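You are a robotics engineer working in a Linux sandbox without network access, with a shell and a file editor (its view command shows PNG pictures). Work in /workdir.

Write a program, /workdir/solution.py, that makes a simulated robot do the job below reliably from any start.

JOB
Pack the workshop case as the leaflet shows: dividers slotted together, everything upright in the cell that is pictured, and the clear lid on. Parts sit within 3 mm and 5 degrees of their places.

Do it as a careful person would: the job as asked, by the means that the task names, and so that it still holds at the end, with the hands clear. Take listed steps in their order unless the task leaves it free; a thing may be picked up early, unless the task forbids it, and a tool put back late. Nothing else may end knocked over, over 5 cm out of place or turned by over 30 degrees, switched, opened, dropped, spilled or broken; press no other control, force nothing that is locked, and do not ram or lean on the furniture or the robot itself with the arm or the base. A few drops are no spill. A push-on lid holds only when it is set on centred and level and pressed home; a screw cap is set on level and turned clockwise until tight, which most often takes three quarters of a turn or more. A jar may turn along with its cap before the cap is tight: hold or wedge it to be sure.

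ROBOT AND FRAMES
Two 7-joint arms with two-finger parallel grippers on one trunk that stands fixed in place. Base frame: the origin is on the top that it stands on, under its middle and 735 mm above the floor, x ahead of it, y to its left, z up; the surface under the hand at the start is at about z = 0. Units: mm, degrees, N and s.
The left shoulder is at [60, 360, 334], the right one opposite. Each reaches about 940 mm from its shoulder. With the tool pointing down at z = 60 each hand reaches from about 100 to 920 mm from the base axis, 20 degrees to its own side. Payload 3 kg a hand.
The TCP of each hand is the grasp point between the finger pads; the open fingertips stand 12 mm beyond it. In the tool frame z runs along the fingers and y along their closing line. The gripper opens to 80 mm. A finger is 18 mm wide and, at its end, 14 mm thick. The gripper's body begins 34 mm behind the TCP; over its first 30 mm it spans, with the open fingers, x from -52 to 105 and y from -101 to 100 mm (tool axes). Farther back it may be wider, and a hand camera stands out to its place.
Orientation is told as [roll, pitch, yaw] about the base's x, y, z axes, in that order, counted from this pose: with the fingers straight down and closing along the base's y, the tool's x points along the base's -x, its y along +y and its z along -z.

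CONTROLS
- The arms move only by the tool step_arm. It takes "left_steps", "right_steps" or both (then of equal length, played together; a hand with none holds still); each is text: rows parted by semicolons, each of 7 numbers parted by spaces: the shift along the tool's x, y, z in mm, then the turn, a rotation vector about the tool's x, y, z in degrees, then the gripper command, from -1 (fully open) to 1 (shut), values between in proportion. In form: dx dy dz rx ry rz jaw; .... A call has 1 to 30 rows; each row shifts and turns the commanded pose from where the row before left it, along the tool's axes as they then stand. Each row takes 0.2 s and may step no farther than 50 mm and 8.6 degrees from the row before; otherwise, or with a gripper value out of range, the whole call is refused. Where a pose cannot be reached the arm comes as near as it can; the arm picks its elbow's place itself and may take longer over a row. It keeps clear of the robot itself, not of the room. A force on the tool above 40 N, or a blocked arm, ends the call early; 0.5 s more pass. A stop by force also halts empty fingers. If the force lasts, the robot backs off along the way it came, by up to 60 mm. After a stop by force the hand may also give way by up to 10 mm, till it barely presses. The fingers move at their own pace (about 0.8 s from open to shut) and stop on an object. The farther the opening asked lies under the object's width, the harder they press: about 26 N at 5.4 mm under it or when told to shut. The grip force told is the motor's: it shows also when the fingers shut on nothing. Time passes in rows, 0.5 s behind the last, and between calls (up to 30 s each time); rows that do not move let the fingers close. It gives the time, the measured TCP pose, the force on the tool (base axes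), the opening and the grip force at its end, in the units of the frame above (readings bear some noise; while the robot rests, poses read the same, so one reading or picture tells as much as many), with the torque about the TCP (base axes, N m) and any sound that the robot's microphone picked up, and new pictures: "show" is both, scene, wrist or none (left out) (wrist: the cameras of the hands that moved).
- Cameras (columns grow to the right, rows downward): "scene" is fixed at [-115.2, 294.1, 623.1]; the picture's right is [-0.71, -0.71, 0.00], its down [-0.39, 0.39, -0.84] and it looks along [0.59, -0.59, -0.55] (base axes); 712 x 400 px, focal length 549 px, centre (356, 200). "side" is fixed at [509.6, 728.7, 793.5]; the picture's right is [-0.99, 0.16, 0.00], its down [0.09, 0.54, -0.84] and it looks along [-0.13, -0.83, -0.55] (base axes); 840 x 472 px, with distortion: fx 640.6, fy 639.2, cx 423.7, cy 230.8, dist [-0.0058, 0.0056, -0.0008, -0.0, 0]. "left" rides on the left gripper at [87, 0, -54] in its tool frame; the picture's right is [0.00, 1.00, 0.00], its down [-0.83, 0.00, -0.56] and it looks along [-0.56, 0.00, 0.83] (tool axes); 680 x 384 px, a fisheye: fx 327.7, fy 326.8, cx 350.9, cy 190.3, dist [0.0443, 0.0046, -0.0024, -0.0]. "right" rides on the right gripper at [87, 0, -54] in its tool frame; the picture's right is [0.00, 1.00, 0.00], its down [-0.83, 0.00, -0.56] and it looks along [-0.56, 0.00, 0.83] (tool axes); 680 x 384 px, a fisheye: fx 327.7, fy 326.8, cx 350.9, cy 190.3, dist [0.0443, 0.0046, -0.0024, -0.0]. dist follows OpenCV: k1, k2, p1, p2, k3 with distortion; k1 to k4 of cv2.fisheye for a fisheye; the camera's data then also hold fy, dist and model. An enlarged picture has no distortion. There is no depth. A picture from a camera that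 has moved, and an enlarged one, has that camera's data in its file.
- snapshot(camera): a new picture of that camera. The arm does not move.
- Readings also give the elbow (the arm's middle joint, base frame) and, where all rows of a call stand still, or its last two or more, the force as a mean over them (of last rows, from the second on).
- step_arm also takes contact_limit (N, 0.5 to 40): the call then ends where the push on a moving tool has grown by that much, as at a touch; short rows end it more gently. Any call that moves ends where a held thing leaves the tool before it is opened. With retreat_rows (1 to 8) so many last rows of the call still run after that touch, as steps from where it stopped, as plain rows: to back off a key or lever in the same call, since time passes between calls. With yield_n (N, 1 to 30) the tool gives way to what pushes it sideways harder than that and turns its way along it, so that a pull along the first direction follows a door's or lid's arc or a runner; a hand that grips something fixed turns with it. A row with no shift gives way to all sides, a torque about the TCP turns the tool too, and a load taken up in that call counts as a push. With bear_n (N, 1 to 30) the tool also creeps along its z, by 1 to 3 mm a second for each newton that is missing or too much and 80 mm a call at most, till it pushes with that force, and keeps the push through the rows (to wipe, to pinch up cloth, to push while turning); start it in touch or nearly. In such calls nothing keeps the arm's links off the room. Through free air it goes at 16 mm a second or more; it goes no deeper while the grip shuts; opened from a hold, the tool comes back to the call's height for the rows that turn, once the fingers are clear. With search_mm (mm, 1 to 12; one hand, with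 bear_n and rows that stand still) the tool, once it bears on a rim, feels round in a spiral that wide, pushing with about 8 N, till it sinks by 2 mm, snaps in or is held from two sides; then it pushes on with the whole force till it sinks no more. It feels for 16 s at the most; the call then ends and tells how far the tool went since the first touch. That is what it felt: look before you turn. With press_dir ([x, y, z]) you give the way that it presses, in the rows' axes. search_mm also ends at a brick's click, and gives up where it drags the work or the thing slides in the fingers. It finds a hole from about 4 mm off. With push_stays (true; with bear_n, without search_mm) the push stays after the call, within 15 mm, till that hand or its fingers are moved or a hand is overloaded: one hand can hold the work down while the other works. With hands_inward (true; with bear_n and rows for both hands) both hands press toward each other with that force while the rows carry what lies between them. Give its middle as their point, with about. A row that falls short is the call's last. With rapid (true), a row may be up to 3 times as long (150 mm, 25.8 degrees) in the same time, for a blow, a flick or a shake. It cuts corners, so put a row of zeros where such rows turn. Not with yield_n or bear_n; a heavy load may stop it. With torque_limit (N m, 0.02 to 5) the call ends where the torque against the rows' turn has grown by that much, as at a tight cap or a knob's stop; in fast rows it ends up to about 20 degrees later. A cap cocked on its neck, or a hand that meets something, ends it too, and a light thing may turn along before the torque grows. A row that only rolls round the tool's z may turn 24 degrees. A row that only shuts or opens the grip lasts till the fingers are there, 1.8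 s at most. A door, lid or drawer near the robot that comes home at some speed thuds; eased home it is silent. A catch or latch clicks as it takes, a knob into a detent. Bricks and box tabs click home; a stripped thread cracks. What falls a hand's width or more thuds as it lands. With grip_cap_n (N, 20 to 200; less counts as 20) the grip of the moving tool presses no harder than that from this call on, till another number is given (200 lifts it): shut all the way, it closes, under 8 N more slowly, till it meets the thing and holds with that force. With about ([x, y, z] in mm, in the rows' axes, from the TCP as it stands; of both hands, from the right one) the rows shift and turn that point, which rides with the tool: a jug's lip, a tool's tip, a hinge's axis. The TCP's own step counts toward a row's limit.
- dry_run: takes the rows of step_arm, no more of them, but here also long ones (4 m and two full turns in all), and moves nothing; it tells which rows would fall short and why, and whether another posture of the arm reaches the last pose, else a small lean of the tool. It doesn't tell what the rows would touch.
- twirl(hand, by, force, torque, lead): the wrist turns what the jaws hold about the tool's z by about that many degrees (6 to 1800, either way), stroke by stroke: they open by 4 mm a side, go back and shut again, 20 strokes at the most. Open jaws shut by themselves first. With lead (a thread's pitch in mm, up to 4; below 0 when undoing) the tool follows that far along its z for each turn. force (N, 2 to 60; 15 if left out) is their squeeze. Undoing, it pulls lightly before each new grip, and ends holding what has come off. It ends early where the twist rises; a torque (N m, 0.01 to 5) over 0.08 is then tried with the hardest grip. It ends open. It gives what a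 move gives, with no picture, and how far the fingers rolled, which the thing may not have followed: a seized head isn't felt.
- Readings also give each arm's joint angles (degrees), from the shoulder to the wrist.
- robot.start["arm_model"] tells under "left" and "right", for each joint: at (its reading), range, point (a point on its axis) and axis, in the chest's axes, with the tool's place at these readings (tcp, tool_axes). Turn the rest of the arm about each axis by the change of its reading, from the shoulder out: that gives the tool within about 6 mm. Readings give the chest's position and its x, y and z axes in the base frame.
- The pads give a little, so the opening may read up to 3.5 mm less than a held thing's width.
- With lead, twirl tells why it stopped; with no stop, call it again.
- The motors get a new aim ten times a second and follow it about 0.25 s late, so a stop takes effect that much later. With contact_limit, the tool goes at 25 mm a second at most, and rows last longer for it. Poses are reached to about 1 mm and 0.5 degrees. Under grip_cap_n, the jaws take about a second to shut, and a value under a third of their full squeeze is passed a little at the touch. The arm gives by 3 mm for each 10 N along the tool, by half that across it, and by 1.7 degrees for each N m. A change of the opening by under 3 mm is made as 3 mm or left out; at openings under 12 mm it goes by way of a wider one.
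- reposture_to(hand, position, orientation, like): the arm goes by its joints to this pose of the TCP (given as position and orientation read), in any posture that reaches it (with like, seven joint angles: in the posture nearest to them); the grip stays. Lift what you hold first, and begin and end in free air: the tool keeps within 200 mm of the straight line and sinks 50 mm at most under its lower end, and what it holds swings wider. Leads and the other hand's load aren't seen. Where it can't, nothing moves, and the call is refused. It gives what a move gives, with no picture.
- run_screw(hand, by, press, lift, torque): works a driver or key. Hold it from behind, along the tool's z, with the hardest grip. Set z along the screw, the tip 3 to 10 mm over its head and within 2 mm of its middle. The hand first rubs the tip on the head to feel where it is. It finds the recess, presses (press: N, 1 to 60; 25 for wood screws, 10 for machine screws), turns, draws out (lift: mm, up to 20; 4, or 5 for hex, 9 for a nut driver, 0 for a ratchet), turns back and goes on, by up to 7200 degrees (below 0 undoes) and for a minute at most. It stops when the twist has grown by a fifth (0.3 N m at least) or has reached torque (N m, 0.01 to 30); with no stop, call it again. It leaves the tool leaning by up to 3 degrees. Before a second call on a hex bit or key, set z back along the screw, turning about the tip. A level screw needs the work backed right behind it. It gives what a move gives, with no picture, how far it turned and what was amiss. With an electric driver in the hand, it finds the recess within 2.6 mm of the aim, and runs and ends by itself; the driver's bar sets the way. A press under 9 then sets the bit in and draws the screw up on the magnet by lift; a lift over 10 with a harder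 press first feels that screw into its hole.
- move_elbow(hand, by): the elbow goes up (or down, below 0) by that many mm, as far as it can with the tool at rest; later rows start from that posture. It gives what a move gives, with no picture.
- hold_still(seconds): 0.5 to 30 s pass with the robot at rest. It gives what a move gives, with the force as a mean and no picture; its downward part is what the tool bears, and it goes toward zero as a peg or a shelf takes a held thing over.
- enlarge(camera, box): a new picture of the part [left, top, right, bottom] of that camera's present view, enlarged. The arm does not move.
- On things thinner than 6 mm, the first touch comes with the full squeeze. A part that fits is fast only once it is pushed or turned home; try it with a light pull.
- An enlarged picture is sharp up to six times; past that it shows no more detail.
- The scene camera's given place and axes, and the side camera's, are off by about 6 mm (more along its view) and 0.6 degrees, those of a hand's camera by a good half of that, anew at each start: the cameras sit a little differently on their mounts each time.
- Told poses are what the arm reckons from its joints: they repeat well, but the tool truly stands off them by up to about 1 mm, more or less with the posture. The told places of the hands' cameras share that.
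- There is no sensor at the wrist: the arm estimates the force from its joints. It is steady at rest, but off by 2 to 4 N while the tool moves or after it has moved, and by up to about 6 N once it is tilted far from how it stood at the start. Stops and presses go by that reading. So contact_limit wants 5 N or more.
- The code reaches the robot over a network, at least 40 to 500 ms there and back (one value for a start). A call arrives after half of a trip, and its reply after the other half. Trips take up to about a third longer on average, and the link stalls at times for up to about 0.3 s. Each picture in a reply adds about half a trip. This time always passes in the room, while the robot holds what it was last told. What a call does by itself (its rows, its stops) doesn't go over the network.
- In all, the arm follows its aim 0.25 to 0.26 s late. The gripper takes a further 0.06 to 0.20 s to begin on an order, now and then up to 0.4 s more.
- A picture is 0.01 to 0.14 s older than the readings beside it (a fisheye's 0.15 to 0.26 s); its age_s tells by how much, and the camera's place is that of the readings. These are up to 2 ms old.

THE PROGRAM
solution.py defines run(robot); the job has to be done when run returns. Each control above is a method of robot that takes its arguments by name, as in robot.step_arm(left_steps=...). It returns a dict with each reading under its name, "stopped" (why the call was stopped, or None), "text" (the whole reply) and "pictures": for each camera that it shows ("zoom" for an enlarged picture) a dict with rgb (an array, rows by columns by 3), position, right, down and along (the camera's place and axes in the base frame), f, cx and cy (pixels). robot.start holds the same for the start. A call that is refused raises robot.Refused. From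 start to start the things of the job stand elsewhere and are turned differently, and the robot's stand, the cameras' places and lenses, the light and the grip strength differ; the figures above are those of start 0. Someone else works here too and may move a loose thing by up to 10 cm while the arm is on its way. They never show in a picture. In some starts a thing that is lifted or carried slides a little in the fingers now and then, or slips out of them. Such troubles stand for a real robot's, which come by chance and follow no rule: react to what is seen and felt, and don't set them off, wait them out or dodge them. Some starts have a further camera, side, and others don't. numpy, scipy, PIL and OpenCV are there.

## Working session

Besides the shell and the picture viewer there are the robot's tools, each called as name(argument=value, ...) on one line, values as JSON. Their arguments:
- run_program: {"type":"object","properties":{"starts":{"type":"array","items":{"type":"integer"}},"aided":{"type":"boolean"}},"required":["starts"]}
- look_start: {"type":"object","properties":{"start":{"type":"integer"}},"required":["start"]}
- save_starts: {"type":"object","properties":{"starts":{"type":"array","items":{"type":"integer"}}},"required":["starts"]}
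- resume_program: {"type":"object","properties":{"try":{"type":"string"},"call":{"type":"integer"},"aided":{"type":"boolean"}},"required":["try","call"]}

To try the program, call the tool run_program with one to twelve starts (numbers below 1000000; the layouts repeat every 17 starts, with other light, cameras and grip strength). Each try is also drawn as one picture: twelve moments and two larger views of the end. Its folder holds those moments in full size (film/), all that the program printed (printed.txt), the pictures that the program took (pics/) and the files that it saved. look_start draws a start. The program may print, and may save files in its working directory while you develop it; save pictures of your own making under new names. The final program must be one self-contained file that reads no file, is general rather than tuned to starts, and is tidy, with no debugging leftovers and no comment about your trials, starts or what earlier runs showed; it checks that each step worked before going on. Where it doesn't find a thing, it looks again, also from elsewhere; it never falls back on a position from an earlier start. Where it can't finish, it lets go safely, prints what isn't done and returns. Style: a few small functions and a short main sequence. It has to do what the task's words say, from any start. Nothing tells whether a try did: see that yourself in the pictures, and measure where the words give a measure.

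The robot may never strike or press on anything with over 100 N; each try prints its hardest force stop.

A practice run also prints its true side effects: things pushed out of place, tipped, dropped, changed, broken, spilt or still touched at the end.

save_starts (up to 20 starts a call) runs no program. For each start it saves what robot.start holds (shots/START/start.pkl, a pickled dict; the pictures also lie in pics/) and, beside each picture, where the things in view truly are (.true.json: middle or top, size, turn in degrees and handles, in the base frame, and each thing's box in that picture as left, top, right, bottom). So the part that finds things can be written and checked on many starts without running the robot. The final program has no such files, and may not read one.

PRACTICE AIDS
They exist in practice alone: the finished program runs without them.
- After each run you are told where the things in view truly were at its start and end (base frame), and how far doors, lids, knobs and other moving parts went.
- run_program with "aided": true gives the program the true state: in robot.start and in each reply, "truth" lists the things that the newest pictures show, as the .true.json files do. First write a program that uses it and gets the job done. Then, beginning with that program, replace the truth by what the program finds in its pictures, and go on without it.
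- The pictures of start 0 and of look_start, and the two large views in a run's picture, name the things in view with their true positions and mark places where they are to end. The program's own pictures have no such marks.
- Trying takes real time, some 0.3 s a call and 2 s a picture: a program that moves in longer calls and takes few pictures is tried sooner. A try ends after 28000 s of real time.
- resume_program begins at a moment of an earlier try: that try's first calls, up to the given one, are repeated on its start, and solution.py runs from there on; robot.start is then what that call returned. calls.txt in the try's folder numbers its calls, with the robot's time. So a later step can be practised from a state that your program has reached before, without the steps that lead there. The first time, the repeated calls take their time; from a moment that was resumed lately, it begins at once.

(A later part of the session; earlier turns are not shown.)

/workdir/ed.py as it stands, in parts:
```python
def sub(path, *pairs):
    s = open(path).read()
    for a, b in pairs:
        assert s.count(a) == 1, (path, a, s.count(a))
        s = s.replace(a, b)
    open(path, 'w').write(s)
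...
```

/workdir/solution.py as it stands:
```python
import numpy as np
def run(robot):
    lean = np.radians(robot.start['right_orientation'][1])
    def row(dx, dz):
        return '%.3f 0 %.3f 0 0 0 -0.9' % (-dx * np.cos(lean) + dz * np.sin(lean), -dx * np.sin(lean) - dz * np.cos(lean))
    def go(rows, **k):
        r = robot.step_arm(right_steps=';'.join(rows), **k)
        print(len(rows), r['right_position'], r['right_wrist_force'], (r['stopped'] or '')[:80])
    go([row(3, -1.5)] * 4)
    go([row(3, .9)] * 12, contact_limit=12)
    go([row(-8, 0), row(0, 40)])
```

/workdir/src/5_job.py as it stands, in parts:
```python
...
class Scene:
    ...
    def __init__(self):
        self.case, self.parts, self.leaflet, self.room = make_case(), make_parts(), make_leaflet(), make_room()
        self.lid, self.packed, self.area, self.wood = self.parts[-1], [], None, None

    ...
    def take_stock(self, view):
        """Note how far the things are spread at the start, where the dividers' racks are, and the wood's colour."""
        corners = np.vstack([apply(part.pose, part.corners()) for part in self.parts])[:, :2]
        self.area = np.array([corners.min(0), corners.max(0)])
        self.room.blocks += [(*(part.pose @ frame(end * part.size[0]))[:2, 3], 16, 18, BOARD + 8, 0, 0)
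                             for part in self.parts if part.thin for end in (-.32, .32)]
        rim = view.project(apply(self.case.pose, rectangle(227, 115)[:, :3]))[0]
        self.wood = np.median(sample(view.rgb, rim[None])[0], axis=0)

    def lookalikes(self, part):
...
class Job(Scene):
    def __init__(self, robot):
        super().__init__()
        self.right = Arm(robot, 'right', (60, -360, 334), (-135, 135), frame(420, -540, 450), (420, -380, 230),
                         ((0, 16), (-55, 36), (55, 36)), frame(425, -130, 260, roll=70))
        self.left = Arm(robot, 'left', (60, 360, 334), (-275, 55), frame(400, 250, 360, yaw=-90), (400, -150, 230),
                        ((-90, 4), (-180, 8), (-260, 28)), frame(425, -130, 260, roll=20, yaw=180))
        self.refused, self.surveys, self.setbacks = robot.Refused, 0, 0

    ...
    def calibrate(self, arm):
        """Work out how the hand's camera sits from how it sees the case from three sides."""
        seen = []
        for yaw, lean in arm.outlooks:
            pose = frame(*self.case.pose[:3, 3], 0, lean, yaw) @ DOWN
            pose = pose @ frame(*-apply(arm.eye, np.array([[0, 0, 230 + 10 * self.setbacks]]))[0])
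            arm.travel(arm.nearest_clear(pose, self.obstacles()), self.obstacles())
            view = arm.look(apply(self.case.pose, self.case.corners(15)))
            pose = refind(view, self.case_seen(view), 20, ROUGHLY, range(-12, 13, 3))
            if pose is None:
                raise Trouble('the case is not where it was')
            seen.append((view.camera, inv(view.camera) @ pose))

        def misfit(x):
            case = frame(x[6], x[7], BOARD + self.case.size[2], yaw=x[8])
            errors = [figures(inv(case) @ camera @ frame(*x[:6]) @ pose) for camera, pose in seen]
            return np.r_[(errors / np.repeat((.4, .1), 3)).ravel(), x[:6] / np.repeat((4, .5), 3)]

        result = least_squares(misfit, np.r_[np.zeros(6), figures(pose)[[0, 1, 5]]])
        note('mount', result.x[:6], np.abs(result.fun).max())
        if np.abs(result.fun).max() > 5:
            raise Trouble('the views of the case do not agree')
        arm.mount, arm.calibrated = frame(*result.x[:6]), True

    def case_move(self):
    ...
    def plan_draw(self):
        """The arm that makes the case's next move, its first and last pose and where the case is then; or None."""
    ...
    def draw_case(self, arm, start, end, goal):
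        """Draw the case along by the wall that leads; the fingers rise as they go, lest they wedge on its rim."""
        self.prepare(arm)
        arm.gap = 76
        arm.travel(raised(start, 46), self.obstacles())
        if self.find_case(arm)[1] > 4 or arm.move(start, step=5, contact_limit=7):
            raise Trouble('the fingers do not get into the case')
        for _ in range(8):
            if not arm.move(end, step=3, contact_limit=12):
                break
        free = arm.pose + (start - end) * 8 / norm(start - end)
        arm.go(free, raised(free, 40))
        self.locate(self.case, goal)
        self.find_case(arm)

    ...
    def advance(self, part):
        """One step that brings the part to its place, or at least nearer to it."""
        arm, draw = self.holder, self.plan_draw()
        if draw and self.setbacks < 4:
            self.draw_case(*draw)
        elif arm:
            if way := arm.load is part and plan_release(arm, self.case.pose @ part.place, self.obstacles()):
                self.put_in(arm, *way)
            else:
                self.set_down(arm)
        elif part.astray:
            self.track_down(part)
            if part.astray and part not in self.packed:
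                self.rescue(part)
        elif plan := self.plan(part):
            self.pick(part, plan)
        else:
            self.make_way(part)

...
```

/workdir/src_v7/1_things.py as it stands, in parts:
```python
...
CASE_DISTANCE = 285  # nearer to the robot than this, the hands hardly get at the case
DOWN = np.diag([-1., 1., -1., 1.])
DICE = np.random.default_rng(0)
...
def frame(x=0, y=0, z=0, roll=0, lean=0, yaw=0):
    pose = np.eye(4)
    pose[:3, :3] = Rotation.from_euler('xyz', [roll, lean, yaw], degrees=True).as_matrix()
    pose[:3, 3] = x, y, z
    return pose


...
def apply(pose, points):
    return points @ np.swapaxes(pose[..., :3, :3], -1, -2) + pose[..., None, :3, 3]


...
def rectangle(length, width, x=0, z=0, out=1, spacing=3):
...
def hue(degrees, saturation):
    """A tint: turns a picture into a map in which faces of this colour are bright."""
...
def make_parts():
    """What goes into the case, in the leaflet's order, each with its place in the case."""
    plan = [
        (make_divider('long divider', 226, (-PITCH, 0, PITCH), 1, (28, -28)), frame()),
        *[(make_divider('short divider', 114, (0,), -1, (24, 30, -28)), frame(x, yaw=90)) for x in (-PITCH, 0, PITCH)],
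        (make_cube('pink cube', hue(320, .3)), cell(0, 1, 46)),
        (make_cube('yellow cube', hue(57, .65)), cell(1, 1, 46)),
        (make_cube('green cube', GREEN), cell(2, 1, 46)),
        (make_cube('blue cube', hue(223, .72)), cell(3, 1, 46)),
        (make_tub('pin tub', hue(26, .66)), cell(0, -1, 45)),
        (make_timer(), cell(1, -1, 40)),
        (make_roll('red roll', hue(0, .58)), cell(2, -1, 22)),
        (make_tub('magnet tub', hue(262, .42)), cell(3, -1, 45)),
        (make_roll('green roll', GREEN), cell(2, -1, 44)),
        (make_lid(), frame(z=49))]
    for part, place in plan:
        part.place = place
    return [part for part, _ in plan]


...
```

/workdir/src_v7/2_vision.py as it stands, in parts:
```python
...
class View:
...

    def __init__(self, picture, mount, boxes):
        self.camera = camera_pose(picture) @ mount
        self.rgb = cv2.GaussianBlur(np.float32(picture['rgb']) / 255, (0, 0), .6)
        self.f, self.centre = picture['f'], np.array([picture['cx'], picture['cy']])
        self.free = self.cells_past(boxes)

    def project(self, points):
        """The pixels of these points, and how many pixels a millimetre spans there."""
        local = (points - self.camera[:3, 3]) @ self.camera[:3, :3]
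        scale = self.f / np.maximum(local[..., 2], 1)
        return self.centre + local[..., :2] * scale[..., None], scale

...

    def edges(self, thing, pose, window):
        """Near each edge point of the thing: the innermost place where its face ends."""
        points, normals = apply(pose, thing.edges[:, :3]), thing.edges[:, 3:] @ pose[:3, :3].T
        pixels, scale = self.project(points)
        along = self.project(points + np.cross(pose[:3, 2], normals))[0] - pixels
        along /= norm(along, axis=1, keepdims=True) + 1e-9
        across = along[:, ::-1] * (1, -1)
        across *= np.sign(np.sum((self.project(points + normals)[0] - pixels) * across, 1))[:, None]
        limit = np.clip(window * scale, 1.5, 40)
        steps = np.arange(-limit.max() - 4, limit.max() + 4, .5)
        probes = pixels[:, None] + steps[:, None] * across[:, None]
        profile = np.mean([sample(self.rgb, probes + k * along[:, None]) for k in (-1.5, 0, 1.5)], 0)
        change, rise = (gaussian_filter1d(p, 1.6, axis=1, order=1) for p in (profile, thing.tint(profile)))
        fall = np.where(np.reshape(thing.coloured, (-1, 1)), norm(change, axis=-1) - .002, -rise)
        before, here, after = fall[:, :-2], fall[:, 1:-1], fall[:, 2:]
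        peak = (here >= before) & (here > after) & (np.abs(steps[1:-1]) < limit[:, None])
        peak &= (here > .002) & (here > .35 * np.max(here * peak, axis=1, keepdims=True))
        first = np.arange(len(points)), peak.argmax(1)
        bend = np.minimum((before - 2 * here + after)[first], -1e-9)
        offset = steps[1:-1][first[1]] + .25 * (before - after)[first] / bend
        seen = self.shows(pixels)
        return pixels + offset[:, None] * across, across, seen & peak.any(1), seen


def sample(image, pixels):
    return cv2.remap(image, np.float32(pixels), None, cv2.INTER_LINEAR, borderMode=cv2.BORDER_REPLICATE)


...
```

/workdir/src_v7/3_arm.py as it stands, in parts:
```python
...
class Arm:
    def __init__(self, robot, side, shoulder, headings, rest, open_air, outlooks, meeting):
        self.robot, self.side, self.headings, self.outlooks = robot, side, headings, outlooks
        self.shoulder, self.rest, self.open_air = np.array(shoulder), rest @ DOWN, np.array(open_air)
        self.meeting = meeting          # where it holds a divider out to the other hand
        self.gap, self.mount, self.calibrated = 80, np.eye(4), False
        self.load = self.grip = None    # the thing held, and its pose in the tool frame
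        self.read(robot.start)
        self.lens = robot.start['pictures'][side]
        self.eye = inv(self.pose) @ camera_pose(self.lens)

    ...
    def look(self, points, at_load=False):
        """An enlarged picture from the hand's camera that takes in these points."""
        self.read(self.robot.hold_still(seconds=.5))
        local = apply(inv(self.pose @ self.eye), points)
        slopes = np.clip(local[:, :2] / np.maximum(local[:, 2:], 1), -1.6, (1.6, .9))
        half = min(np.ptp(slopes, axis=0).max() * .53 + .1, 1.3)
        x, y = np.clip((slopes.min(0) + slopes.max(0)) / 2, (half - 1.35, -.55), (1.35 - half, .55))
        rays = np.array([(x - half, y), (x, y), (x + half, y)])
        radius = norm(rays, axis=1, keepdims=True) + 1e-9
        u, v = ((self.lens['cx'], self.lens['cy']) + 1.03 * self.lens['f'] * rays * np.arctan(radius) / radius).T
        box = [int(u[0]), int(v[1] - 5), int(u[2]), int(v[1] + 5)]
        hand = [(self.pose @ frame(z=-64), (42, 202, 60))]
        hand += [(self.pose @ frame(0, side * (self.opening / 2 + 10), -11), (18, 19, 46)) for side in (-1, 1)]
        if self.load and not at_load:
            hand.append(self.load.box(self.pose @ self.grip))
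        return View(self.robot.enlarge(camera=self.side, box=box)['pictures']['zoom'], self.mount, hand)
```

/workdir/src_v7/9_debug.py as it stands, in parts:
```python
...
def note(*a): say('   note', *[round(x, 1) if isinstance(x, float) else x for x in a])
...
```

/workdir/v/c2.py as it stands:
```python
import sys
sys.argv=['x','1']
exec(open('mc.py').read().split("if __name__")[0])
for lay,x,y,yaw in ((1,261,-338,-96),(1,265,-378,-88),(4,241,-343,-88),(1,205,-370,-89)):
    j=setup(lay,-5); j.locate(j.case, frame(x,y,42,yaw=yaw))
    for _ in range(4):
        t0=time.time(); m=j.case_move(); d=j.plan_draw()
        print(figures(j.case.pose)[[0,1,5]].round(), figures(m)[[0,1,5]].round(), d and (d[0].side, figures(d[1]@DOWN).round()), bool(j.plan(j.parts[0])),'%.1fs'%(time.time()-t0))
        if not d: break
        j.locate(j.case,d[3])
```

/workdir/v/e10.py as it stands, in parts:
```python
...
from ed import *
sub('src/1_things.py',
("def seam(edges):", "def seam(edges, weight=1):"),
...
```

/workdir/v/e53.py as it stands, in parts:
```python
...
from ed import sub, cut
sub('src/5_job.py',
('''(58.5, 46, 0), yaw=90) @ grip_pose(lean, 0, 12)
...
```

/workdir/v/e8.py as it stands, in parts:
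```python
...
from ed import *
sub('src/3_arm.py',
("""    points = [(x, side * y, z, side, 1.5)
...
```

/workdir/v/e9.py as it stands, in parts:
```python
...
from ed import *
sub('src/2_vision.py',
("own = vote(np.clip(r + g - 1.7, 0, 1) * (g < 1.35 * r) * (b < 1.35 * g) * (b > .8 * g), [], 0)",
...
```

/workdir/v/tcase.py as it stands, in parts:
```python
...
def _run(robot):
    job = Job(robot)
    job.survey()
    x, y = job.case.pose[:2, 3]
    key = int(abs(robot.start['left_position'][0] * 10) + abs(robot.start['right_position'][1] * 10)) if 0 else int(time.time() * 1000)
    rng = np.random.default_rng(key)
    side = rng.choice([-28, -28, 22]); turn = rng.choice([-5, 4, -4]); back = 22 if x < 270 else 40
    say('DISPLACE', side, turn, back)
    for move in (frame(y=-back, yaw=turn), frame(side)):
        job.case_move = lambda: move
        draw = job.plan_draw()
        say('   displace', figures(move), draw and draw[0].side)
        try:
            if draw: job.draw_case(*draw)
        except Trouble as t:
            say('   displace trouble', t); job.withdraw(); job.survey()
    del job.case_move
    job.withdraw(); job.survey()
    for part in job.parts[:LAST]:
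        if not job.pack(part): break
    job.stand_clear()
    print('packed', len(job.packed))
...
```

```bash
cd /workdir && cat > v/e54.py <<'EOF'
import sys; sys.path.insert(0,'.')
from ed import sub, cut
sub('src/2_vision.py',
('''    def __init__(self, picture, mount, boxes):''','''    def __init__(self, picture, mount, balance, boxes):'''),
('''np.float32(picture['rgb']) / 255, (0, 0), .6)''','''np.float32(picture['rgb'] * balance / 255), (0, 0), .6)'''),
('''    def edges(self, thing, pose, window):''','''    def wood(self, case):
        """The colour of the rim of the case, which has this pose."""
        rim = self.project(apply(case, rectangle(227, 115)[:, :3]))[0]
        return np.median(sample(self.rgb, rim[None])[0], axis=0)

    def edges(self, thing, pose, window):'''))
sub('src/3_arm.py',
('''        self.gap, self.mount, self.calibrated = 80, np.eye(4), False
''','''        self.gap, self.calibrated = 80, False
        self.mount, self.balance = np.eye(4), np.ones(3)    # what corrects its camera's pose and colours
'''),
('''['pictures']['zoom'], self.mount, hand)''','''['pictures']['zoom'], self.mount, self.balance, hand)'''))
sub('src/1_things.py',("hue(320, .3)","hue(318, .3)"),
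('''DOWN = np.diag''','''WOOD_COLOUR = np.array((1.13, 1.04, .82))    # red, green and blue in a picture without a colour cast
DOWN = np.diag'''))
sub('src/5_job.py',
('''        rim = view.project(apply(self.case.pose, rectangle(227, 115)[:, :3]))[0]
        self.wood = np.median(sample(view.rgb, rim[None])[0], axis=0)
''','''        self.wood = view.wood(self.case.pose)
'''),
('''        """Work out how the hand's camera sits from how it sees the case from three sides."""
        seen = []
''','''        """Work out how the hand's camera sits, and its colour cast, from how it sees the case from three sides."""
        seen, wood = [], np.zeros(3)
'''),
('''            seen.append((view.camera, inv(view.camera) @ pose))
''','''            seen.append((view.camera, inv(view.camera) @ pose))
            wood += view.wood(pose)
'''),
('''        arm.mount, arm.calibrated = frame(*result.x[:6]), True
''','''        arm.mount, arm.balance, arm.calibrated = frame(*result.x[:6]), WOOD_COLOUR * wood.mean() / wood, True
        note('balance', arm.side, arm.balance)
'''))
sub('v/tcase.py',("side = rng.choice([-28, -28, 22])","side = rng.choice([-28, 22, 22])"))
EOF
python3 v/e54.py; awk 'length>120' src/*.py | grep -v "say(\|print(" | head; sed -n 18,27p src/1_things.py
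cat src/[1-5]_*.py src/9_debug.py v/tcase.py > solution.py; echo "LAST = 1" >> solution.py; python3 -m py_compile solution.py; timeout 100 python3 v/c2.py
```

```text
            r = getattr(s.r, n)(**k); N[0] += 1; CALLS.append((n, k, {a: b for a, b in r.items() if a != 'pictures'})); NOW[0] = r.get('t', NOW[0])
    LOG.append(dict(call=views[0].call, calls=[v.call for v in views], name=thing.name, camera=views[0].camera, start=pose, pose=p, slack=slack, support=s))
    np.savez_compressed('view%03d.npz' % N[0], rgb=np.uint8(v.rgb * 255 + .5), camera=v.camera, f=v.f, centre=v.centre, tool=s.pose, free=v.free)
                g = x.grip; d.append('%s yaw %.0f lean %.0f off %s twist %s gap %s' % (x.arm.side, x.arm.heading(a[0].pose @ g), figures(g @ DOWN)[4], g[:3, 3], x.twist, x.gap))
        if name == 'put_in': d.append('yaw %.0f drop %.1f' % (a[0].heading(s.case.pose @ a[0].load.place @ a[1] @ inv(a[0].grip)), a[2]))
for n_ in ('calibrate', 'pick', 'put_in', 'set_down', 'make_way', 'advance', 'draw_case', 'track_down', 'rescue', 'hand_over', 'nudge'): wrap(n_)
    HUNTS.append(dict(index=s.parts.index(part), calls=[v.call for v in views], boxes=s.lookalikes(part), greys=s.greys(part), wood=s.wood, area=s.area, truth=TRUTH.get('t'),
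                      poses=[p.pose for p in s.parts], case=s.case.pose, leaflet=s.leaflet.pose, blocks=s.room.blocks, packed=[s.parts.index(p) for p in s.packed]))

BOARD = 8           # height of the work board
WALL = -700         # y of the wall to the right
CASE_DEPTH = 28     # from the case's rim down to its floor
PITCH = 56          # from one cell to the next
CASE_DISTANCE = 285  # nearer to the robot than this, the hands hardly get at the case
WOOD_COLOUR = np.array((1.13, 1.04, .82))    # red, green and blue in a picture without a colour cast
DOWN = np.diag([-1., 1., -1., 1.])
DICE = np.random.default_rng(0)

[ 261. -338.  -96.] [40.  0.  0.] ('right', array([ 256., -381.,   39.,   -0.,   28.,   -6.])) False 8.6s
[ 257. -378.  -96.] [0. 8. 2.] ('right', array([ 289., -379.,   38.,    0.,   20.,   -4.])) False 8.3s
[ 265. -379.  -94.] [0. 0. 0.] None True 2.3s
[ 265. -378.  -88.] [0. 8. 0.] ('right', array([ 297., -377.,   38.,    0.,   16.,    2.])) False 2.3s
[ 273. -378.  -88.] [0. 0. 0.] None True 0.4s
[ 241. -343.  -88.] [10.  0.  0.] ('right', array([ 243., -386.,   39.,    0.,   32.,    2.])) False 0.3s
[ 241. -353.  -88.] [ 0. 44.  0.] ('right', array([ 273., -352.,   39.,    0.,   24.,    2.])) False 0.3s
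[ 285. -351.  -88.] [0. 0. 0.] None True 0.3s
[ 205. -370.  -89.] [ 0. 70.  0.] ('right', array([ 237., -369.,   39.,    0.,   32.,    1.])) False 0.8s
[ 275. -369.  -89.] [0. 0. 0.] None True 0.3s
```

run_program(starts=[18,21,2,5,35,38])

```text
start 18: the program ran to its end; ended at 204 s after 104 calls; force stops 0; side effects: none; picture: runs/054_start18/film.png
truly, at the start (base frame, mm): workshop case middle [250.0, -363.0, 25.0], turned -89.0 degrees; long divider middle [343.0, -197.0, 22.0], turned 1.0 degrees; short divider middle [397.0, -146.0, 22.0], turned 1.0 degrees; short divider middle [396.0, -96.0, 22.0], turned 1.0 degrees; short divider middle [262.0, -148.0, 22.0], turned 1.0 degrees; pink note cube middle [437.0, -541.0, 31.0], turned -89.0 degrees; yellow note cube middle [273.0, -625.0, 31.0], turned -89.0 degrees; green note cube middle [187.0, -544.0, 31.0], turned -89.0 degrees; blue note cube middle [438.0, -623.0, 31.0], turned -89.0 degrees; pin tub middle [355.0, -624.0, 31.0], turned -89.0 degrees; timer middle [272.0, -543.0, 28.0], turned -89.0 degrees; magnet tub middle [171.0, -96.0, 31.0], turned -89.0 degrees; red sticker roll middle [354.0, -542.0, 19.0], turned -89.0 degrees; green sticker roll middle [188.0, -626.0, 19.0], turned -89.0 degrees; clear lid middle [410.0, -361.0, 37.0], turned -89.0 degrees; blue ink cartridge middle [487.0, 15.0, 60.0], turned -90.0 degrees
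truly, at the end (base frame, mm): workshop case middle [270.0, -389.0, 25.0], turned -88.0 degrees; long divider middle [271.0, -389.0, 28.0], turned -88.0 degrees; short divider middle [397.0, -146.0, 22.0], turned 1.0 degrees; short divider middle [396.0, -96.0, 22.0], turned 1.0 degrees; short divider middle [262.0, -148.0, 22.0], turned 1.0 degrees; pink note cube middle [437.0, -541.0, 31.0], turned -89.0 degrees; yellow note cube middle [273.0, -625.0, 31.0], turned -89.0 degrees; green note cube middle [187.0, -544.0, 31.0], turned -89.0 degrees; blue note cube middle [438.0, -623.0, 31.0], turned -89.0 degrees; pin tub middle [355.0, -624.0, 31.0], turned -89.0 degrees; timer middle [272.0, -543.0, 28.0], turned -89.0 degrees; magnet tub middle [171.0, -96.0, 31.0], turned -89.0 degrees; red sticker roll middle [354.0, -542.0, 19.0], turned -89.0 degrees; green sticker roll middle [188.0, -626.0, 19.0], turned -89.0 degrees; clear lid middle [410.0, -361.0, 37.0], turned -89.0 degrees; red barrel middle [487.0, 265.0, 55.0], turned -90.0 degrees
packed 1

start 21: the program ran to its end; ended at 217 s after 105 calls; force stops 0; side effects: none; picture: runs/054_start21/film.png
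truly, at the start (base frame, mm): workshop case middle [263.0, -375.0, 25.0], turned -88.0 degrees; long divider middle [353.0, -207.0, 22.0], turned 2.0 degrees; short divider middle [407.0, -156.0, 22.0], turned 2.0 degrees; short divider middle [406.0, -106.0, 22.0], turned 2.0 degrees; short divider middle [272.0, -160.0, 22.0], turned 2.0 degrees; pink note cube middle [453.0, -550.0, 31.0], turned -88.0 degrees; yellow note cube middle [291.0, -636.0, 31.0], turned -88.0 degrees; green note cube middle [204.0, -557.0, 31.0], turned -88.0 degrees; blue note cube middle [456.0, -631.0, 31.0], turned -88.0 degrees; pin tub middle [373.0, -634.0, 31.0], turned -88.0 degrees; timer middle [289.0, -554.0, 28.0], turned -88.0 degrees; magnet tub middle [181.0, -109.0, 31.0], turned -88.0 degrees; red sticker roll middle [370.0, -552.0, 19.0], turned -88.0 degrees; green sticker roll middle [206.0, -639.0, 19.0], turned -88.0 degrees; clear lid middle [423.0, -370.0, 37.0], turned -88.0 degrees; blue ink cartridge middle [487.0, 15.0, 60.0], turned -90.0 degrees
truly, at the end (base frame, mm): workshop case middle [283.0, -355.0, 25.0], turned -88.0 degrees; long divider middle [283.0, -354.0, 28.0], turned 92.0 degrees; short divider middle [407.0, -156.0, 22.0], turned 2.0 degrees; short divider middle [406.0, -106.0, 22.0], turned 2.0 degrees; short divider middle [272.0, -160.0, 22.0], turned 2.0 degrees; pink note cube middle [453.0, -549.0, 31.0], turned -88.0 degrees; yellow note cube middle [291.0, -636.0, 31.0], turned -88.0 degrees; green note cube middle [204.0, -557.0, 31.0], turned -88.0 degrees; blue note cube middle [456.0, -631.0, 31.0], turned -88.0 degrees; pin tub middle [373.0, -634.0, 31.0], turned -88.0 degrees; timer middle [289.0, -554.0, 28.0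], turned -88.0 degrees; magnet tub middle [181.0, -109.0, 31.0], turned -88.0 degrees; red sticker roll middle [370.0, -552.0, 19.0], turned -88.0 degrees; green sticker roll middle [206.0, -639.0, 19.0], turned -88.0 degrees; clear lid middle [423.0, -370.0, 37.0], turned -88.0 degrees; red barrel middle [487.0, 265.0, 55.0], turned -90.0 degrees
packed 1

start 2: the program ran to its end; ended at 227 s after 107 calls; force stops 0; side effects: none; picture: runs/054_start2/film.png
truly, at the start (base frame, mm): workshop case middle [287.0, -369.0, 25.0], turned -89.0 degrees; long divider middle [379.0, -203.0, 22.0], turned 1.0 degrees; short divider middle [433.0, -152.0, 22.0], turned 1.0 degrees; short divider middle [432.0, -102.0, 22.0], turned 1.0 degrees; short divider middle [298.0, -154.0, 22.0], turned 1.0 degrees; pink note cube middle [475.0, -546.0, 31.0], turned -89.0 degrees; yellow note cube middle [312.0, -631.0, 31.0], turned -89.0 degrees; green note cube middle [225.0, -550.0, 31.0], turned -89.0 degrees; blue note cube middle [477.0, -628.0, 31.0], turned -89.0 degrees; pin tub middle [394.0, -629.0, 31.0], turned -89.0 degrees; timer middle [310.0, -549.0, 28.0], turned -89.0 degrees; magnet tub middle [207.0, -103.0, 31.0], turned -89.0 degrees; red sticker roll middle [392.0, -547.0, 19.0], turned -89.0 degrees; green sticker roll middle [227.0, -632.0, 19.0], turned -89.0 degrees; clear lid middle [447.0, -366.0, 37.0], turned -89.0 degrees; blue ink cartridge middle [487.0, 15.0, 60.0], turned -90.0 degrees
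truly, at the end (base frame, mm): workshop case middle [282.0, -391.0, 25.0], turned -85.0 degrees; long divider middle [282.0, -391.0, 28.0], turned -85.0 degrees; short divider middle [433.0, -152.0, 22.0], turned 1.0 degrees; short divider middle [432.0, -102.0, 22.0], turned 1.0 degrees; short divider middle [298.0, -154.0, 22.0], turned 1.0 degrees; pink note cube middle [475.0, -546.0, 31.0], turned -89.0 degrees; yellow note cube middle [312.0, -631.0, 31.0], turned -89.0 degrees; green note cube middle [225.0, -550.0, 31.0], turned -89.0 degrees; blue note cube middle [477.0, -628.0, 31.0], turned -89.0 degrees; pin tub middle [394.0, -629.0, 31.0], turned -89.0 degrees; timer middle [310.0, -549.0, 28.0], turned -89.0 degrees; magnet tub middle [207.0, -103.0, 31.0], turned -89.0 degrees; red sticker roll middle [392.0, -547.0, 19.0], turned -89.0 degrees; green sticker roll middle [227.0, -632.0, 19.0], turned -89.0 degrees; clear lid middle [447.0, -366.0, 37.0], turned -89.0 degrees; red barrel middle [487.0, 265.0, 55.0], turned -90.0 degrees
packed 1

start 5: the program ran to its end; ended at 226 s after 106 calls; force stops 0; side effects: none; picture: runs/054_start5/film.png
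truly, at the start (base frame, mm): workshop case middle [290.0, -375.0, 25.0], turned -89.0 degrees; long divider middle [382.0, -208.0, 22.0], turned 1.0 degrees; short divider middle [436.0, -157.0, 22.0], turned 1.0 degrees; short divider middle [435.0, -107.0, 22.0], turned 1.0 degrees; short divider middle [301.0, -159.0, 22.0], turned 1.0 degrees; pink note cube middle [478.0, -551.0, 31.0], turned -89.0 degrees; yellow note cube middle [314.0, -636.0, 31.0], turned -89.0 degrees; green note cube middle [228.0, -556.0, 31.0], turned -89.0 degrees; blue note cube middle [479.0, -633.0, 31.0], turned -89.0 degrees; pin tub middle [396.0, -635.0, 31.0], turned -89.0 degrees; timer middle [313.0, -554.0, 28.0], turned -89.0 degrees; magnet tub middle [210.0, -108.0, 31.0], turned -89.0 degrees; red sticker roll middle [395.0, -553.0, 19.0], turned -89.0 degrees; green sticker roll middle [229.0, -638.0, 19.0], turned -89.0 degrees; clear lid middle [450.0, -372.0, 37.0], turned -89.0 degrees; blue ink cartridge middle [487.0, 15.0, 60.0], turned -90.0 degrees
truly, at the end (base frame, mm): workshop case middle [283.0, -351.0, 25.0], turned -94.0 degrees; long divider middle [283.0, -351.0, 28.0], turned 86.0 degrees; short divider middle [436.0, -157.0, 22.0], turned 1.0 degrees; short divider middle [435.0, -107.0, 22.0], turned 1.0 degrees; short divider middle [301.0, -159.0, 22.0], turned 1.0 degrees; pink note cube middle [478.0, -551.0, 31.0], turned -89.0 degrees; yellow note cube middle [314.0, -636.0, 31.0], turned -89.0 degrees; green note cube middle [228.0, -556.0, 31.0], turned -89.0 degrees; blue note cube middle [479.0, -633.0, 31.0], turned -89.0 degrees; pin tub middle [396.0, -635.0, 31.0], turned -89.0 degrees; timer middle [313.0, -554.0, 28.0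], turned -89.0 degrees; magnet tub middle [210.0, -108.0, 31.0], turned -89.0 degrees; red sticker roll middle [395.0, -553.0, 19.0], turned -89.0 degrees; green sticker roll middle [229.0, -638.0, 19.0], turned -89.0 degrees; clear lid middle [450.0, -372.0, 37.0], turned -89.0 degrees; red barrel middle [487.0, 265.0, 55.0], turned -90.0 degrees
packed 1

start 35: the program ran to its end; ended at 233 s after 107 calls; force stops 0; side effects: none; picture: runs/054_start35/film.png
truly, at the start (base frame, mm): workshop case middle [250.0, -363.0, 25.0], turned -89.0 degrees; long divider middle [343.0, -197.0, 22.0], turned 1.0 degrees; short divider middle [397.0, -146.0, 22.0], turned 1.0 degrees; short divider middle [396.0, -96.0, 22.0], turned 1.0 degrees; short divider middle [262.0, -148.0, 22.0], turned 1.0 degrees; pink note cube middle [437.0, -541.0, 31.0], turned -89.0 degrees; yellow note cube middle [273.0, -625.0, 31.0], turned -89.0 degrees; green note cube middle [187.0, -544.0, 31.0], turned -89.0 degrees; blue note cube middle [438.0, -623.0, 31.0], turned -89.0 degrees; pin tub middle [355.0, -624.0, 31.0], turned -89.0 degrees; timer middle [272.0, -543.0, 28.0], turned -89.0 degrees; magnet tub middle [171.0, -96.0, 31.0], turned -89.0 degrees; red sticker roll middle [354.0, -542.0, 19.0], turned -89.0 degrees; green sticker roll middle [188.0, -626.0, 19.0], turned -89.0 degrees; clear lid middle [410.0, -361.0, 37.0], turned -89.0 degrees; blue ink cartridge middle [487.0, 15.0, 60.0], turned -90.0 degrees
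truly, at the end (base frame, mm): workshop case middle [271.0, -343.0, 25.0], turned -89.0 degrees; long divider middle [271.0, -342.0, 28.0], turned 91.0 degrees; short divider middle [397.0, -146.0, 22.0], turned 1.0 degrees; short divider middle [396.0, -96.0, 22.0], turned 1.0 degrees; short divider middle [262.0, -148.0, 22.0], turned 1.0 degrees; pink note cube middle [437.0, -541.0, 31.0], turned -89.0 degrees; yellow note cube middle [273.0, -625.0, 31.0], turned -89.0 degrees; green note cube middle [187.0, -544.0, 31.0], turned -89.0 degrees; blue note cube middle [438.0, -623.0, 31.0], turned -89.0 degrees; pin tub middle [355.0, -624.0, 31.0], turned -89.0 degrees; timer middle [272.0, -543.0, 28.0], turned -89.0 degrees; magnet tub middle [171.0, -96.0, 31.0], turned -89.0 degrees; red sticker roll middle [354.0, -542.0, 19.0], turned -89.0 degrees; green sticker roll middle [188.0, -626.0, 19.0], turned -89.0 degrees; clear lid middle [410.0, -361.0, 37.0], turned -89.0 degrees; red barrel middle [487.0, 265.0, 55.0], turned -90.0 degrees
packed 1

start 38: the program ran to its end; ended at 209 s after 104 calls; force stops 0; side effects: none; picture: runs/054_start38/film.png
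truly, at the start (base frame, mm): workshop case middle [263.0, -375.0, 25.0], turned -88.0 degrees; long divider middle [353.0, -207.0, 22.0], turned 2.0 degrees; short divider middle [407.0, -156.0, 22.0], turned 2.0 degrees; short divider middle [406.0, -106.0, 22.0], turned 2.0 degrees; short divider middle [272.0, -160.0, 22.0], turned 2.0 degrees; pink note cube middle [453.0, -550.0, 31.0], turned -88.0 degrees; yellow note cube middle [291.0, -636.0, 31.0], turned -88.0 degrees; green note cube middle [204.0, -557.0, 31.0], turned -88.0 degrees; blue note cube middle [456.0, -631.0, 31.0], turned -88.0 degrees; pin tub middle [373.0, -634.0, 31.0], turned -88.0 degrees; timer middle [289.0, -554.0, 28.0], turned -88.0 degrees; magnet tub middle [181.0, -109.0, 31.0], turned -88.0 degrees; red sticker roll middle [370.0, -552.0, 19.0], turned -88.0 degrees; green sticker roll middle [206.0, -639.0, 19.0], turned -88.0 degrees; clear lid middle [423.0, -370.0, 37.0], turned -88.0 degrees; blue ink cartridge middle [487.0, 15.0, 60.0], turned -90.0 degrees
truly, at the end (base frame, mm): workshop case middle [281.0, -406.0, 25.0], turned -90.0 degrees; long divider middle [281.0, -406.0, 28.0], turned -90.0 degrees; short divider middle [407.0, -156.0, 22.0], turned 2.0 degrees; short divider middle [406.0, -106.0, 22.0], turned 2.0 degrees; short divider middle [272.0, -160.0, 22.0], turned 2.0 degrees; pink note cube middle [453.0, -550.0, 31.0], turned -88.0 degrees; yellow note cube middle [291.0, -636.0, 31.0], turned -88.0 degrees; green note cube middle [204.0, -557.0, 31.0], turned -88.0 degrees; blue note cube middle [456.0, -632.0, 31.0], turned -88.0 degrees; pin tub middle [373.0, -634.0, 31.0], turned -88.0 degrees; timer middle [289.0, -554.0, 28.0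], turned -88.0 degrees; magnet tub middle [181.0, -109.0, 31.0], turned -88.0 degrees; red sticker roll middle [371.0, -552.0, 19.0], turned -88.0 degrees; green sticker roll middle [206.0, -639.0, 19.0], turned -88.0 degrees; clear lid middle [423.0, -370.0, 37.0], turned -88.0 degrees; red barrel middle [487.0, 265.0, 55.0], turned -90.0 degrees
packed 1
```

```bash
cd /workdir; for s in 18 21 2 5 35 38; do echo "== $s"; grep -E "DRAWN|!stop call|TROUBLE|result|balance|displace trouble" runs/054_start$s/log.txt | cut -c1-150; done
```

```text
== 18
   note balance right [1.07 0.99 0.92]
   DRAWN right lean 48 from [ 249.85 -362.6   -89.23] asked [  0. -22.  -4.] got [  1.72 -16.77  -3.51]
   DRAWN right lean 32 from [ 233.11 -364.55  -92.74] asked [22.  0. -0.] got [20.71  0.13  0.23]
   !stop call 54 stopped in row 6 (right hand): the force on the tool changed by as much as was asked; the commanded pose now lies on the row's line, 
   DRAWN right lean 24 from [ 231.77 -384.91  -92.42] asked [ 0. 42.  4.] got [ 2.49 39.46  4.31]
   note balance left [1.03 0.99 0.96]
   !stop call 93 stopped in row 8 (left hand): the force on the tool changed by as much as was asked; the commanded pose now lies on the row's line, a
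   !stop call 96 stopped in row 10 (left hand): the force on the tool changed by as much as was asked; the commanded pose now lies on the row's line, 
   note result [0.28 0.33 0.   0.55]
== 21
   note balance right [0.99 0.99 1.01]
   DRAWN right lean 44 from [ 263.01 -374.65  -88.44] asked [ -0. -22.  -4.] got [  2.94 -21.91  -4.22]
   DRAWN right lean 32 from [ 241.19 -378.18  -92.66] asked [-28.  -0.  -0.] got [-28.5   -0.04  -0.14]
   !stop call 54 stopped in row 10 (right hand): the force on the tool changed by as much as was asked; the commanded pose now lies on the row's line,
   DRAWN right lean 24 from [ 242.72 -349.43  -92.8 ] asked [-0. 42.  4.] got [ 2.94 40.46  4.31]
   note balance left [0.98 0.99 1.02]
   !stop call 93 stopped in row 9 (left hand): the force on the tool changed by as much as was asked; the commanded pose now lies on the row's line, a
   !stop call 96 stopped in row 10 (left hand): the force on the tool changed by as much as was asked; the commanded pose now lies on the row's line, 
   note result [-0.47 -0.37 -0.02  0.67]
== 2
   note balance right [0.99 1.01 0.98]
   !stop call 27 stopped in row 15 (right hand): the force on the tool changed by as much as was asked; the commanded pose now lies on the row's line,
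   !stop call 28 stopped in row 3 (right hand): the force on the tool changed by as much as was asked; the commanded pose now lies on the row's line, 
   DRAWN right lean 44 from [ 286.97 -369.73  -88.93] asked [  0. -40.   4.] got [ -0.41 -39.15   3.71]
   DRAWN right lean 28 from [ 247.81 -370.04  -85.22] asked [22. -0. -0.] got [22.41  0.48  0.05]
   !stop call 57 stopped in row 11 (right hand): the force on the tool changed by as much as was asked; the commanded pose now lies on the row's line,
   DRAWN right lean 20 from [ 250.02 -392.82  -85.19] asked [ 0. 34. -0.] got [ 0.17 32.11  0.1 ]
   note balance left [0.98 1.01 1.01]
   !stop call 96 stopped in row 8 (left hand): the force on the tool changed by as much as was asked; the commanded pose now lies on the row's line, a
   !stop call 99 stopped in row 11 (left hand): the force on the tool changed by as much as was asked; the commanded pose now lies on the row's line, 
   note result [0.12 0.17 0.05 0.63]
== 5
   note balance right [0.98 1.01 1.01]
   DRAWN right lean 40 from [ 289.75 -373.89  -88.96] asked [  0. -40.  -5.] got [  1.66 -39.43  -5.32]
   DRAWN right lean 28 from [ 250.35 -376.26  -94.28] asked [-28.  -0.   0.] got [-29.11  -0.55   0.03]
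   !stop call 54 stopped in row 11 (right hand): the force on the tool changed by as much as was asked; the commanded pose now lies on the row's line,
   DRAWN right lean 20 from [ 251.36 -347.51  -94.21] asked [ 0. 34.  0.] got [-0.29 32.46  0.3 ]
   note balance left [0.99 1.   0.99]
   !stop call 94 stopped in row 9 (left hand): the force on the tool changed by as much as was asked; the commanded pose now lies on the row's line, a
   !stop call 97 stopped in row 11 (left hand): the force on the tool changed by as much as was asked; the commanded pose now lies on the row's line, 
   note result [-0.46 -0.31  0.04  2.25]
== 35
   note balance right [0.99 1.   1.  ]
   DRAWN right lean 48 from [ 249.36 -363.21  -89.3 ] asked [  0. -22.  -4.] got [  2.31 -17.13  -3.59]
   DRAWN right lean 32 from [ 232.26 -365.73  -92.89] asked [-28.   0.  -0.] got [-27.83   0.35  -0.  ]
   !stop call 54 stopped in row 7 (right hand): the force on the tool changed by as much as was asked; the commanded pose now lies on the row's line, 
   !stop call 55 stopped in row 6 (right hand): the force on the tool changed by as much as was asked; the commanded pose now lies on the row's line, 
   DRAWN right lean 24 from [ 233.9  -337.95  -92.89] asked [ 0. 38.  4.] got [ 2.87 36.78  4.18]
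   note balance left [0.98 1.   1.02]
   !stop call 96 stopped in row 7 (left hand): the force on the tool changed by as much as was asked; the commanded pose now lies on the row's line, a
   !stop call 99 stopped in row 11 (left hand): the force on the tool changed by as much as was asked; the commanded pose now lies on the row's line, 
   note result [-0.24 -0.05  0.18  0.63]
== 38
   note balance right [1.02 1.   0.97]
   DRAWN right lean 44 from [ 263.38 -374.07  -88.51] asked [ -0. -22.  -5.] got [  4.44 -21.88  -5.27]
   DRAWN right lean 28 from [ 241.62 -379.08  -93.78] asked [22.  0.  0.] got [21.93  0.96 -0.2 ]
   !stop call 56 stopped in row 10 (right hand): the force on the tool changed by as much as was asked; the commanded pose now lies on the row's line,
   DRAWN right lean 24 from [ 240.91 -400.13  -94.01] asked [ 0. 42.  4.] got [ 3.38 40.6   4.02]
   note balance left [1.04 0.98 0.97]
   !stop call 93 stopped in row 10 (left hand): the force on the tool changed by as much as was asked; the commanded pose now lies on the row's line, 
   !stop call 96 stopped in row 10 (left hand): the force on the tool changed by as much as was asked; the commanded pose now lies on the row's line, 
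   note result [0.02 0.35 0.01 0.62]
```

```bash
cd /workdir && cat > v/e55.py <<'EOF'
import sys; sys.path.insert(0,'.')
from ed import sub, cut
sub('src/5_job.py',
('''        """Draw the case along by the wall that leads; the fingers rise as they go, lest they wedge on its rim."""''',
 '''        """Draw the case along gently with the spread fingers inside the wall that leads, anew where it sticks."""'''),
('''        arm, draw = self.holder, self.plan_draw()
        if draw and self.setbacks < 4:
            self.draw_case(*draw)
        elif arm:
''','''        if draw := self.setbacks < 5 and self.plan_draw():
            self.draw_case(*draw)
        elif arm := self.holder:
'''))
EOF
python3 v/e55.py; ./mk.sh final; python3 v/unused.py; awk 'length>120' solution.py; grep -n "def case_move" -A42 solution.py; (timeout 540 python3 mc.py 22 7 > v/mcc1.txt 2>&1 &); timeout 540 python3 mcc.py 22 5 '[1,2,4,6,8,10,12,13]' 5 '[0,0,1,2,3,4,5]' 14 q > v/mcc2.txt 2>&1; sleep 2; cut -c1-200 v/mcc1.txt v/mcc2.txt
```

```text
1448 solution.py
plan_grip long 32
put_in long 31
1131:    def case_move(self):
1132-        """The next move, aside or else outward, to where the empty case is in good reach and takes the long divider."""
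1133-        case, divider = self.case, self.parts[0]
1134-        moves = np.array(list(product(range(-40, 41, 10), (0, *range(4, 90, 2)), range(-8, 9, 2))))
1135-        moves = moves[np.abs(moves[:, 2]) <= moves[:, 1] / 4]    # it swings round only as it is drawn outward
1136-        costs = np.abs(moves - (0, max(CASE_DISTANCE - case.pose[0, 3], 0), 0)) @ (.3, 1, .5) + 8 * moves.any(1)
1137-        for aside, out, turn in () if self.packed or divider.astray else moves[costs.argsort()]:
1138-            goal = case.pose @ frame(aside, out, yaw=turn)
1139-            stops = [(case.pose @ frame(aside), 0)] * bool(aside) + [(goal, 4)] * bool(out)
1140-            if (all(self.has_room(case, *stop) for stop in stops)
1141-                    and self.plan(divider, goal @ divider.place, case, goal)):
1142-                return frame(aside) if aside else frame(0, out, yaw=turn)
1143-        return frame()
1144-
1145-    def plan_draw(self):
1146-        """The arm that makes the case's next move, its first and last pose and where the case is then; or None."""
1147-        move = self.case_move()
1148-        goal, way = self.case.pose @ move, np.sign(move[:3, 3])
1149-        for arm, lean in product((self.right, self.left), range(0, 53, 4)) if way.any() else ():
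1150-            end = goal @ frame(*way * (58.5, 47, 0), yaw=90) @ grip_pose(lean, 0, 8)
1151-            start = frame(*-self.case.pose[:3, :3] @ (move[:3, 3] + 15 * way + (0, 0, 10))) @ end
1152-            if not arm.load and arm.reaches(start) and arm.reaches(end) and headroom(start, 76, self.obstacles()) > 0:
1153-                return arm, start, end, goal
1154-
1155-    def draw_case(self, arm, start, end, goal):
1156-        """Draw the case along gently with the spread fingers inside the wall that leads, anew where it sticks."""
1157-        self.prepare(arm)
1158-        arm.gap = 76
1159-        arm.travel(raised(start, 46), self.obstacles())
1160-        if self.find_case(arm)[1] > 4 or arm.move(start, step=5, contact_limit=7):
1161-            raise Trouble('the fingers do not get into the case')
1162-        for _ in range(8):
1163-            if not arm.move(end, step=3, contact_limit=12):
1164-                break
1165-        free = arm.pose + (start - end) * 8 / norm(start - end)
1166-        arm.go(free, raised(free, 40))
1167-        self.locate(self.case, goal)
1168-        self.find_case(arm)
1169-
1170-    def pick(self, part, plan):
1171-        """Grip the part and lift it. One that stands upright is first measured from close by."""
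1172-        arm, twist = plan.arm, frame(yaw=plan.twist)
1173-        self.prepare(arm)
2 L 1 True ['<case to [ 273. -310.  -90.]>'] ['magnet  r ψ-14 θ32→-15 d0', 'green r r ψ46 θ52→45 d13', 'lid l ψ-269 θ16→-270 d0'] 35s
3 L 0 False ['<case to [ 274. -352.  -86.]>'] ['<case to [ 274. -352.  -86.]>', 'DIVIDER DOWN', 'FAIL case moved\n'] 0s
0 L 3 stage 8 ok ['<case to [ 318. -388.  -89.]>'] aside 1 15s
1 L 0 stage 12 ok ['<case to [ 315. -332.  -86.]>'] aside 1 13s
2 L 5 stage 12 ok ['<case to [ 271. -392.  -94.]>'] aside 1 14s
3 L 5 stage 1 ok ['<case to [ 298. -343.  -84.]>'] aside 1 13s
4 L 5 stage 4 ok ['<case to [ 266. -281.  -89.]>'] aside 1 14s
6 L 3 stage 10 ok ['<case to [ 288. -403.  -89.]>'] aside 1 15s
7 L 0 stage 1 ok ['<case to [ 276. -331.  -90.]>'] aside 1 25s
9 L 0 stage 6 ok ['<case to [ 271. -323.  -87.]>'] aside 1 20s
10 L 0 stage 10 ok ['<case to [ 319. -384.  -86.]>'] aside 1 14s
11 L 0 stage 6 ok ['<case to [ 271. -314.  -86.]>'] aside 1 21s
12 L 1 stage 8 ok ['DRAW r [ 0 24  0]', '<case to [ 262. -335.  -93.]>'] aside 1 24s
13 L 0 stage 8 ok ['<case to [ 312. -305.  -87.]>'] aside 1 16s
16 L 1 stage 4 ok ['DRAW r [ 0 24  0]', '<case to [ 251. -347.  -90.]>'] aside 1 27s
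17 L 3 stage 4 ok ['<case to [ 287. -319.  -86.]>'] aside 1 15s
19 L 3 stage 10 ok ['<case to [ 258. -317.  -86.]>'] aside 1 15s
20 L 5 stage 12 ok ['<case to [ 263. -446.  -87.]>'] aside 2 18s
21 L 0 stage 12 ok ['<case to [ 287. -311.  -86.]>'] aside 1 15s
bad 0
```

```bash
cd /workdir && sleep 120; cut -c1-160 v/mcc1.txt; cp solution.py v/final_055.py; python3 -c "
print([(s,s%17) for s in (613,616,630,633,647,650,612,614,615,617,618,619)])"
```

```text
2 L 1 True ['<case to [ 273. -310.  -90.]>'] ['magnet  r ψ-14 θ32→-15 d0', 'green r r ψ46 θ52→45 d13', 'lid l ψ-269 θ16→-270 d0'] 35s
3 L 0 False ['<case to [ 274. -352.  -86.]>'] ['<case to [ 274. -352.  -86.]>', 'DIVIDER DOWN', 'FAIL case moved\n'] 0s
20 L 3 False ['<case to [ 275. -342.  -91.]>'] ['<case to [ 275. -342.  -91.]>', 'DIVIDER DOWN', 'FAIL case moved\n'] 0s
21 L 0 False ['<case to [ 279. -286.  -94.]>→-4 d0'] ['short d r ψ0 θ16→-4 d0', 'magnet  r ψ-45 θ28→ASIDE[ 245. -451.]', 'FAIL s place\nno grip brings the short
bad 3
[(613, 1), (616, 4), (630, 1), (633, 4), (647, 1), (650, 4), (612, 0), (614, 2), (615, 3), (617, 5), (618, 6), (619, 7)]
```

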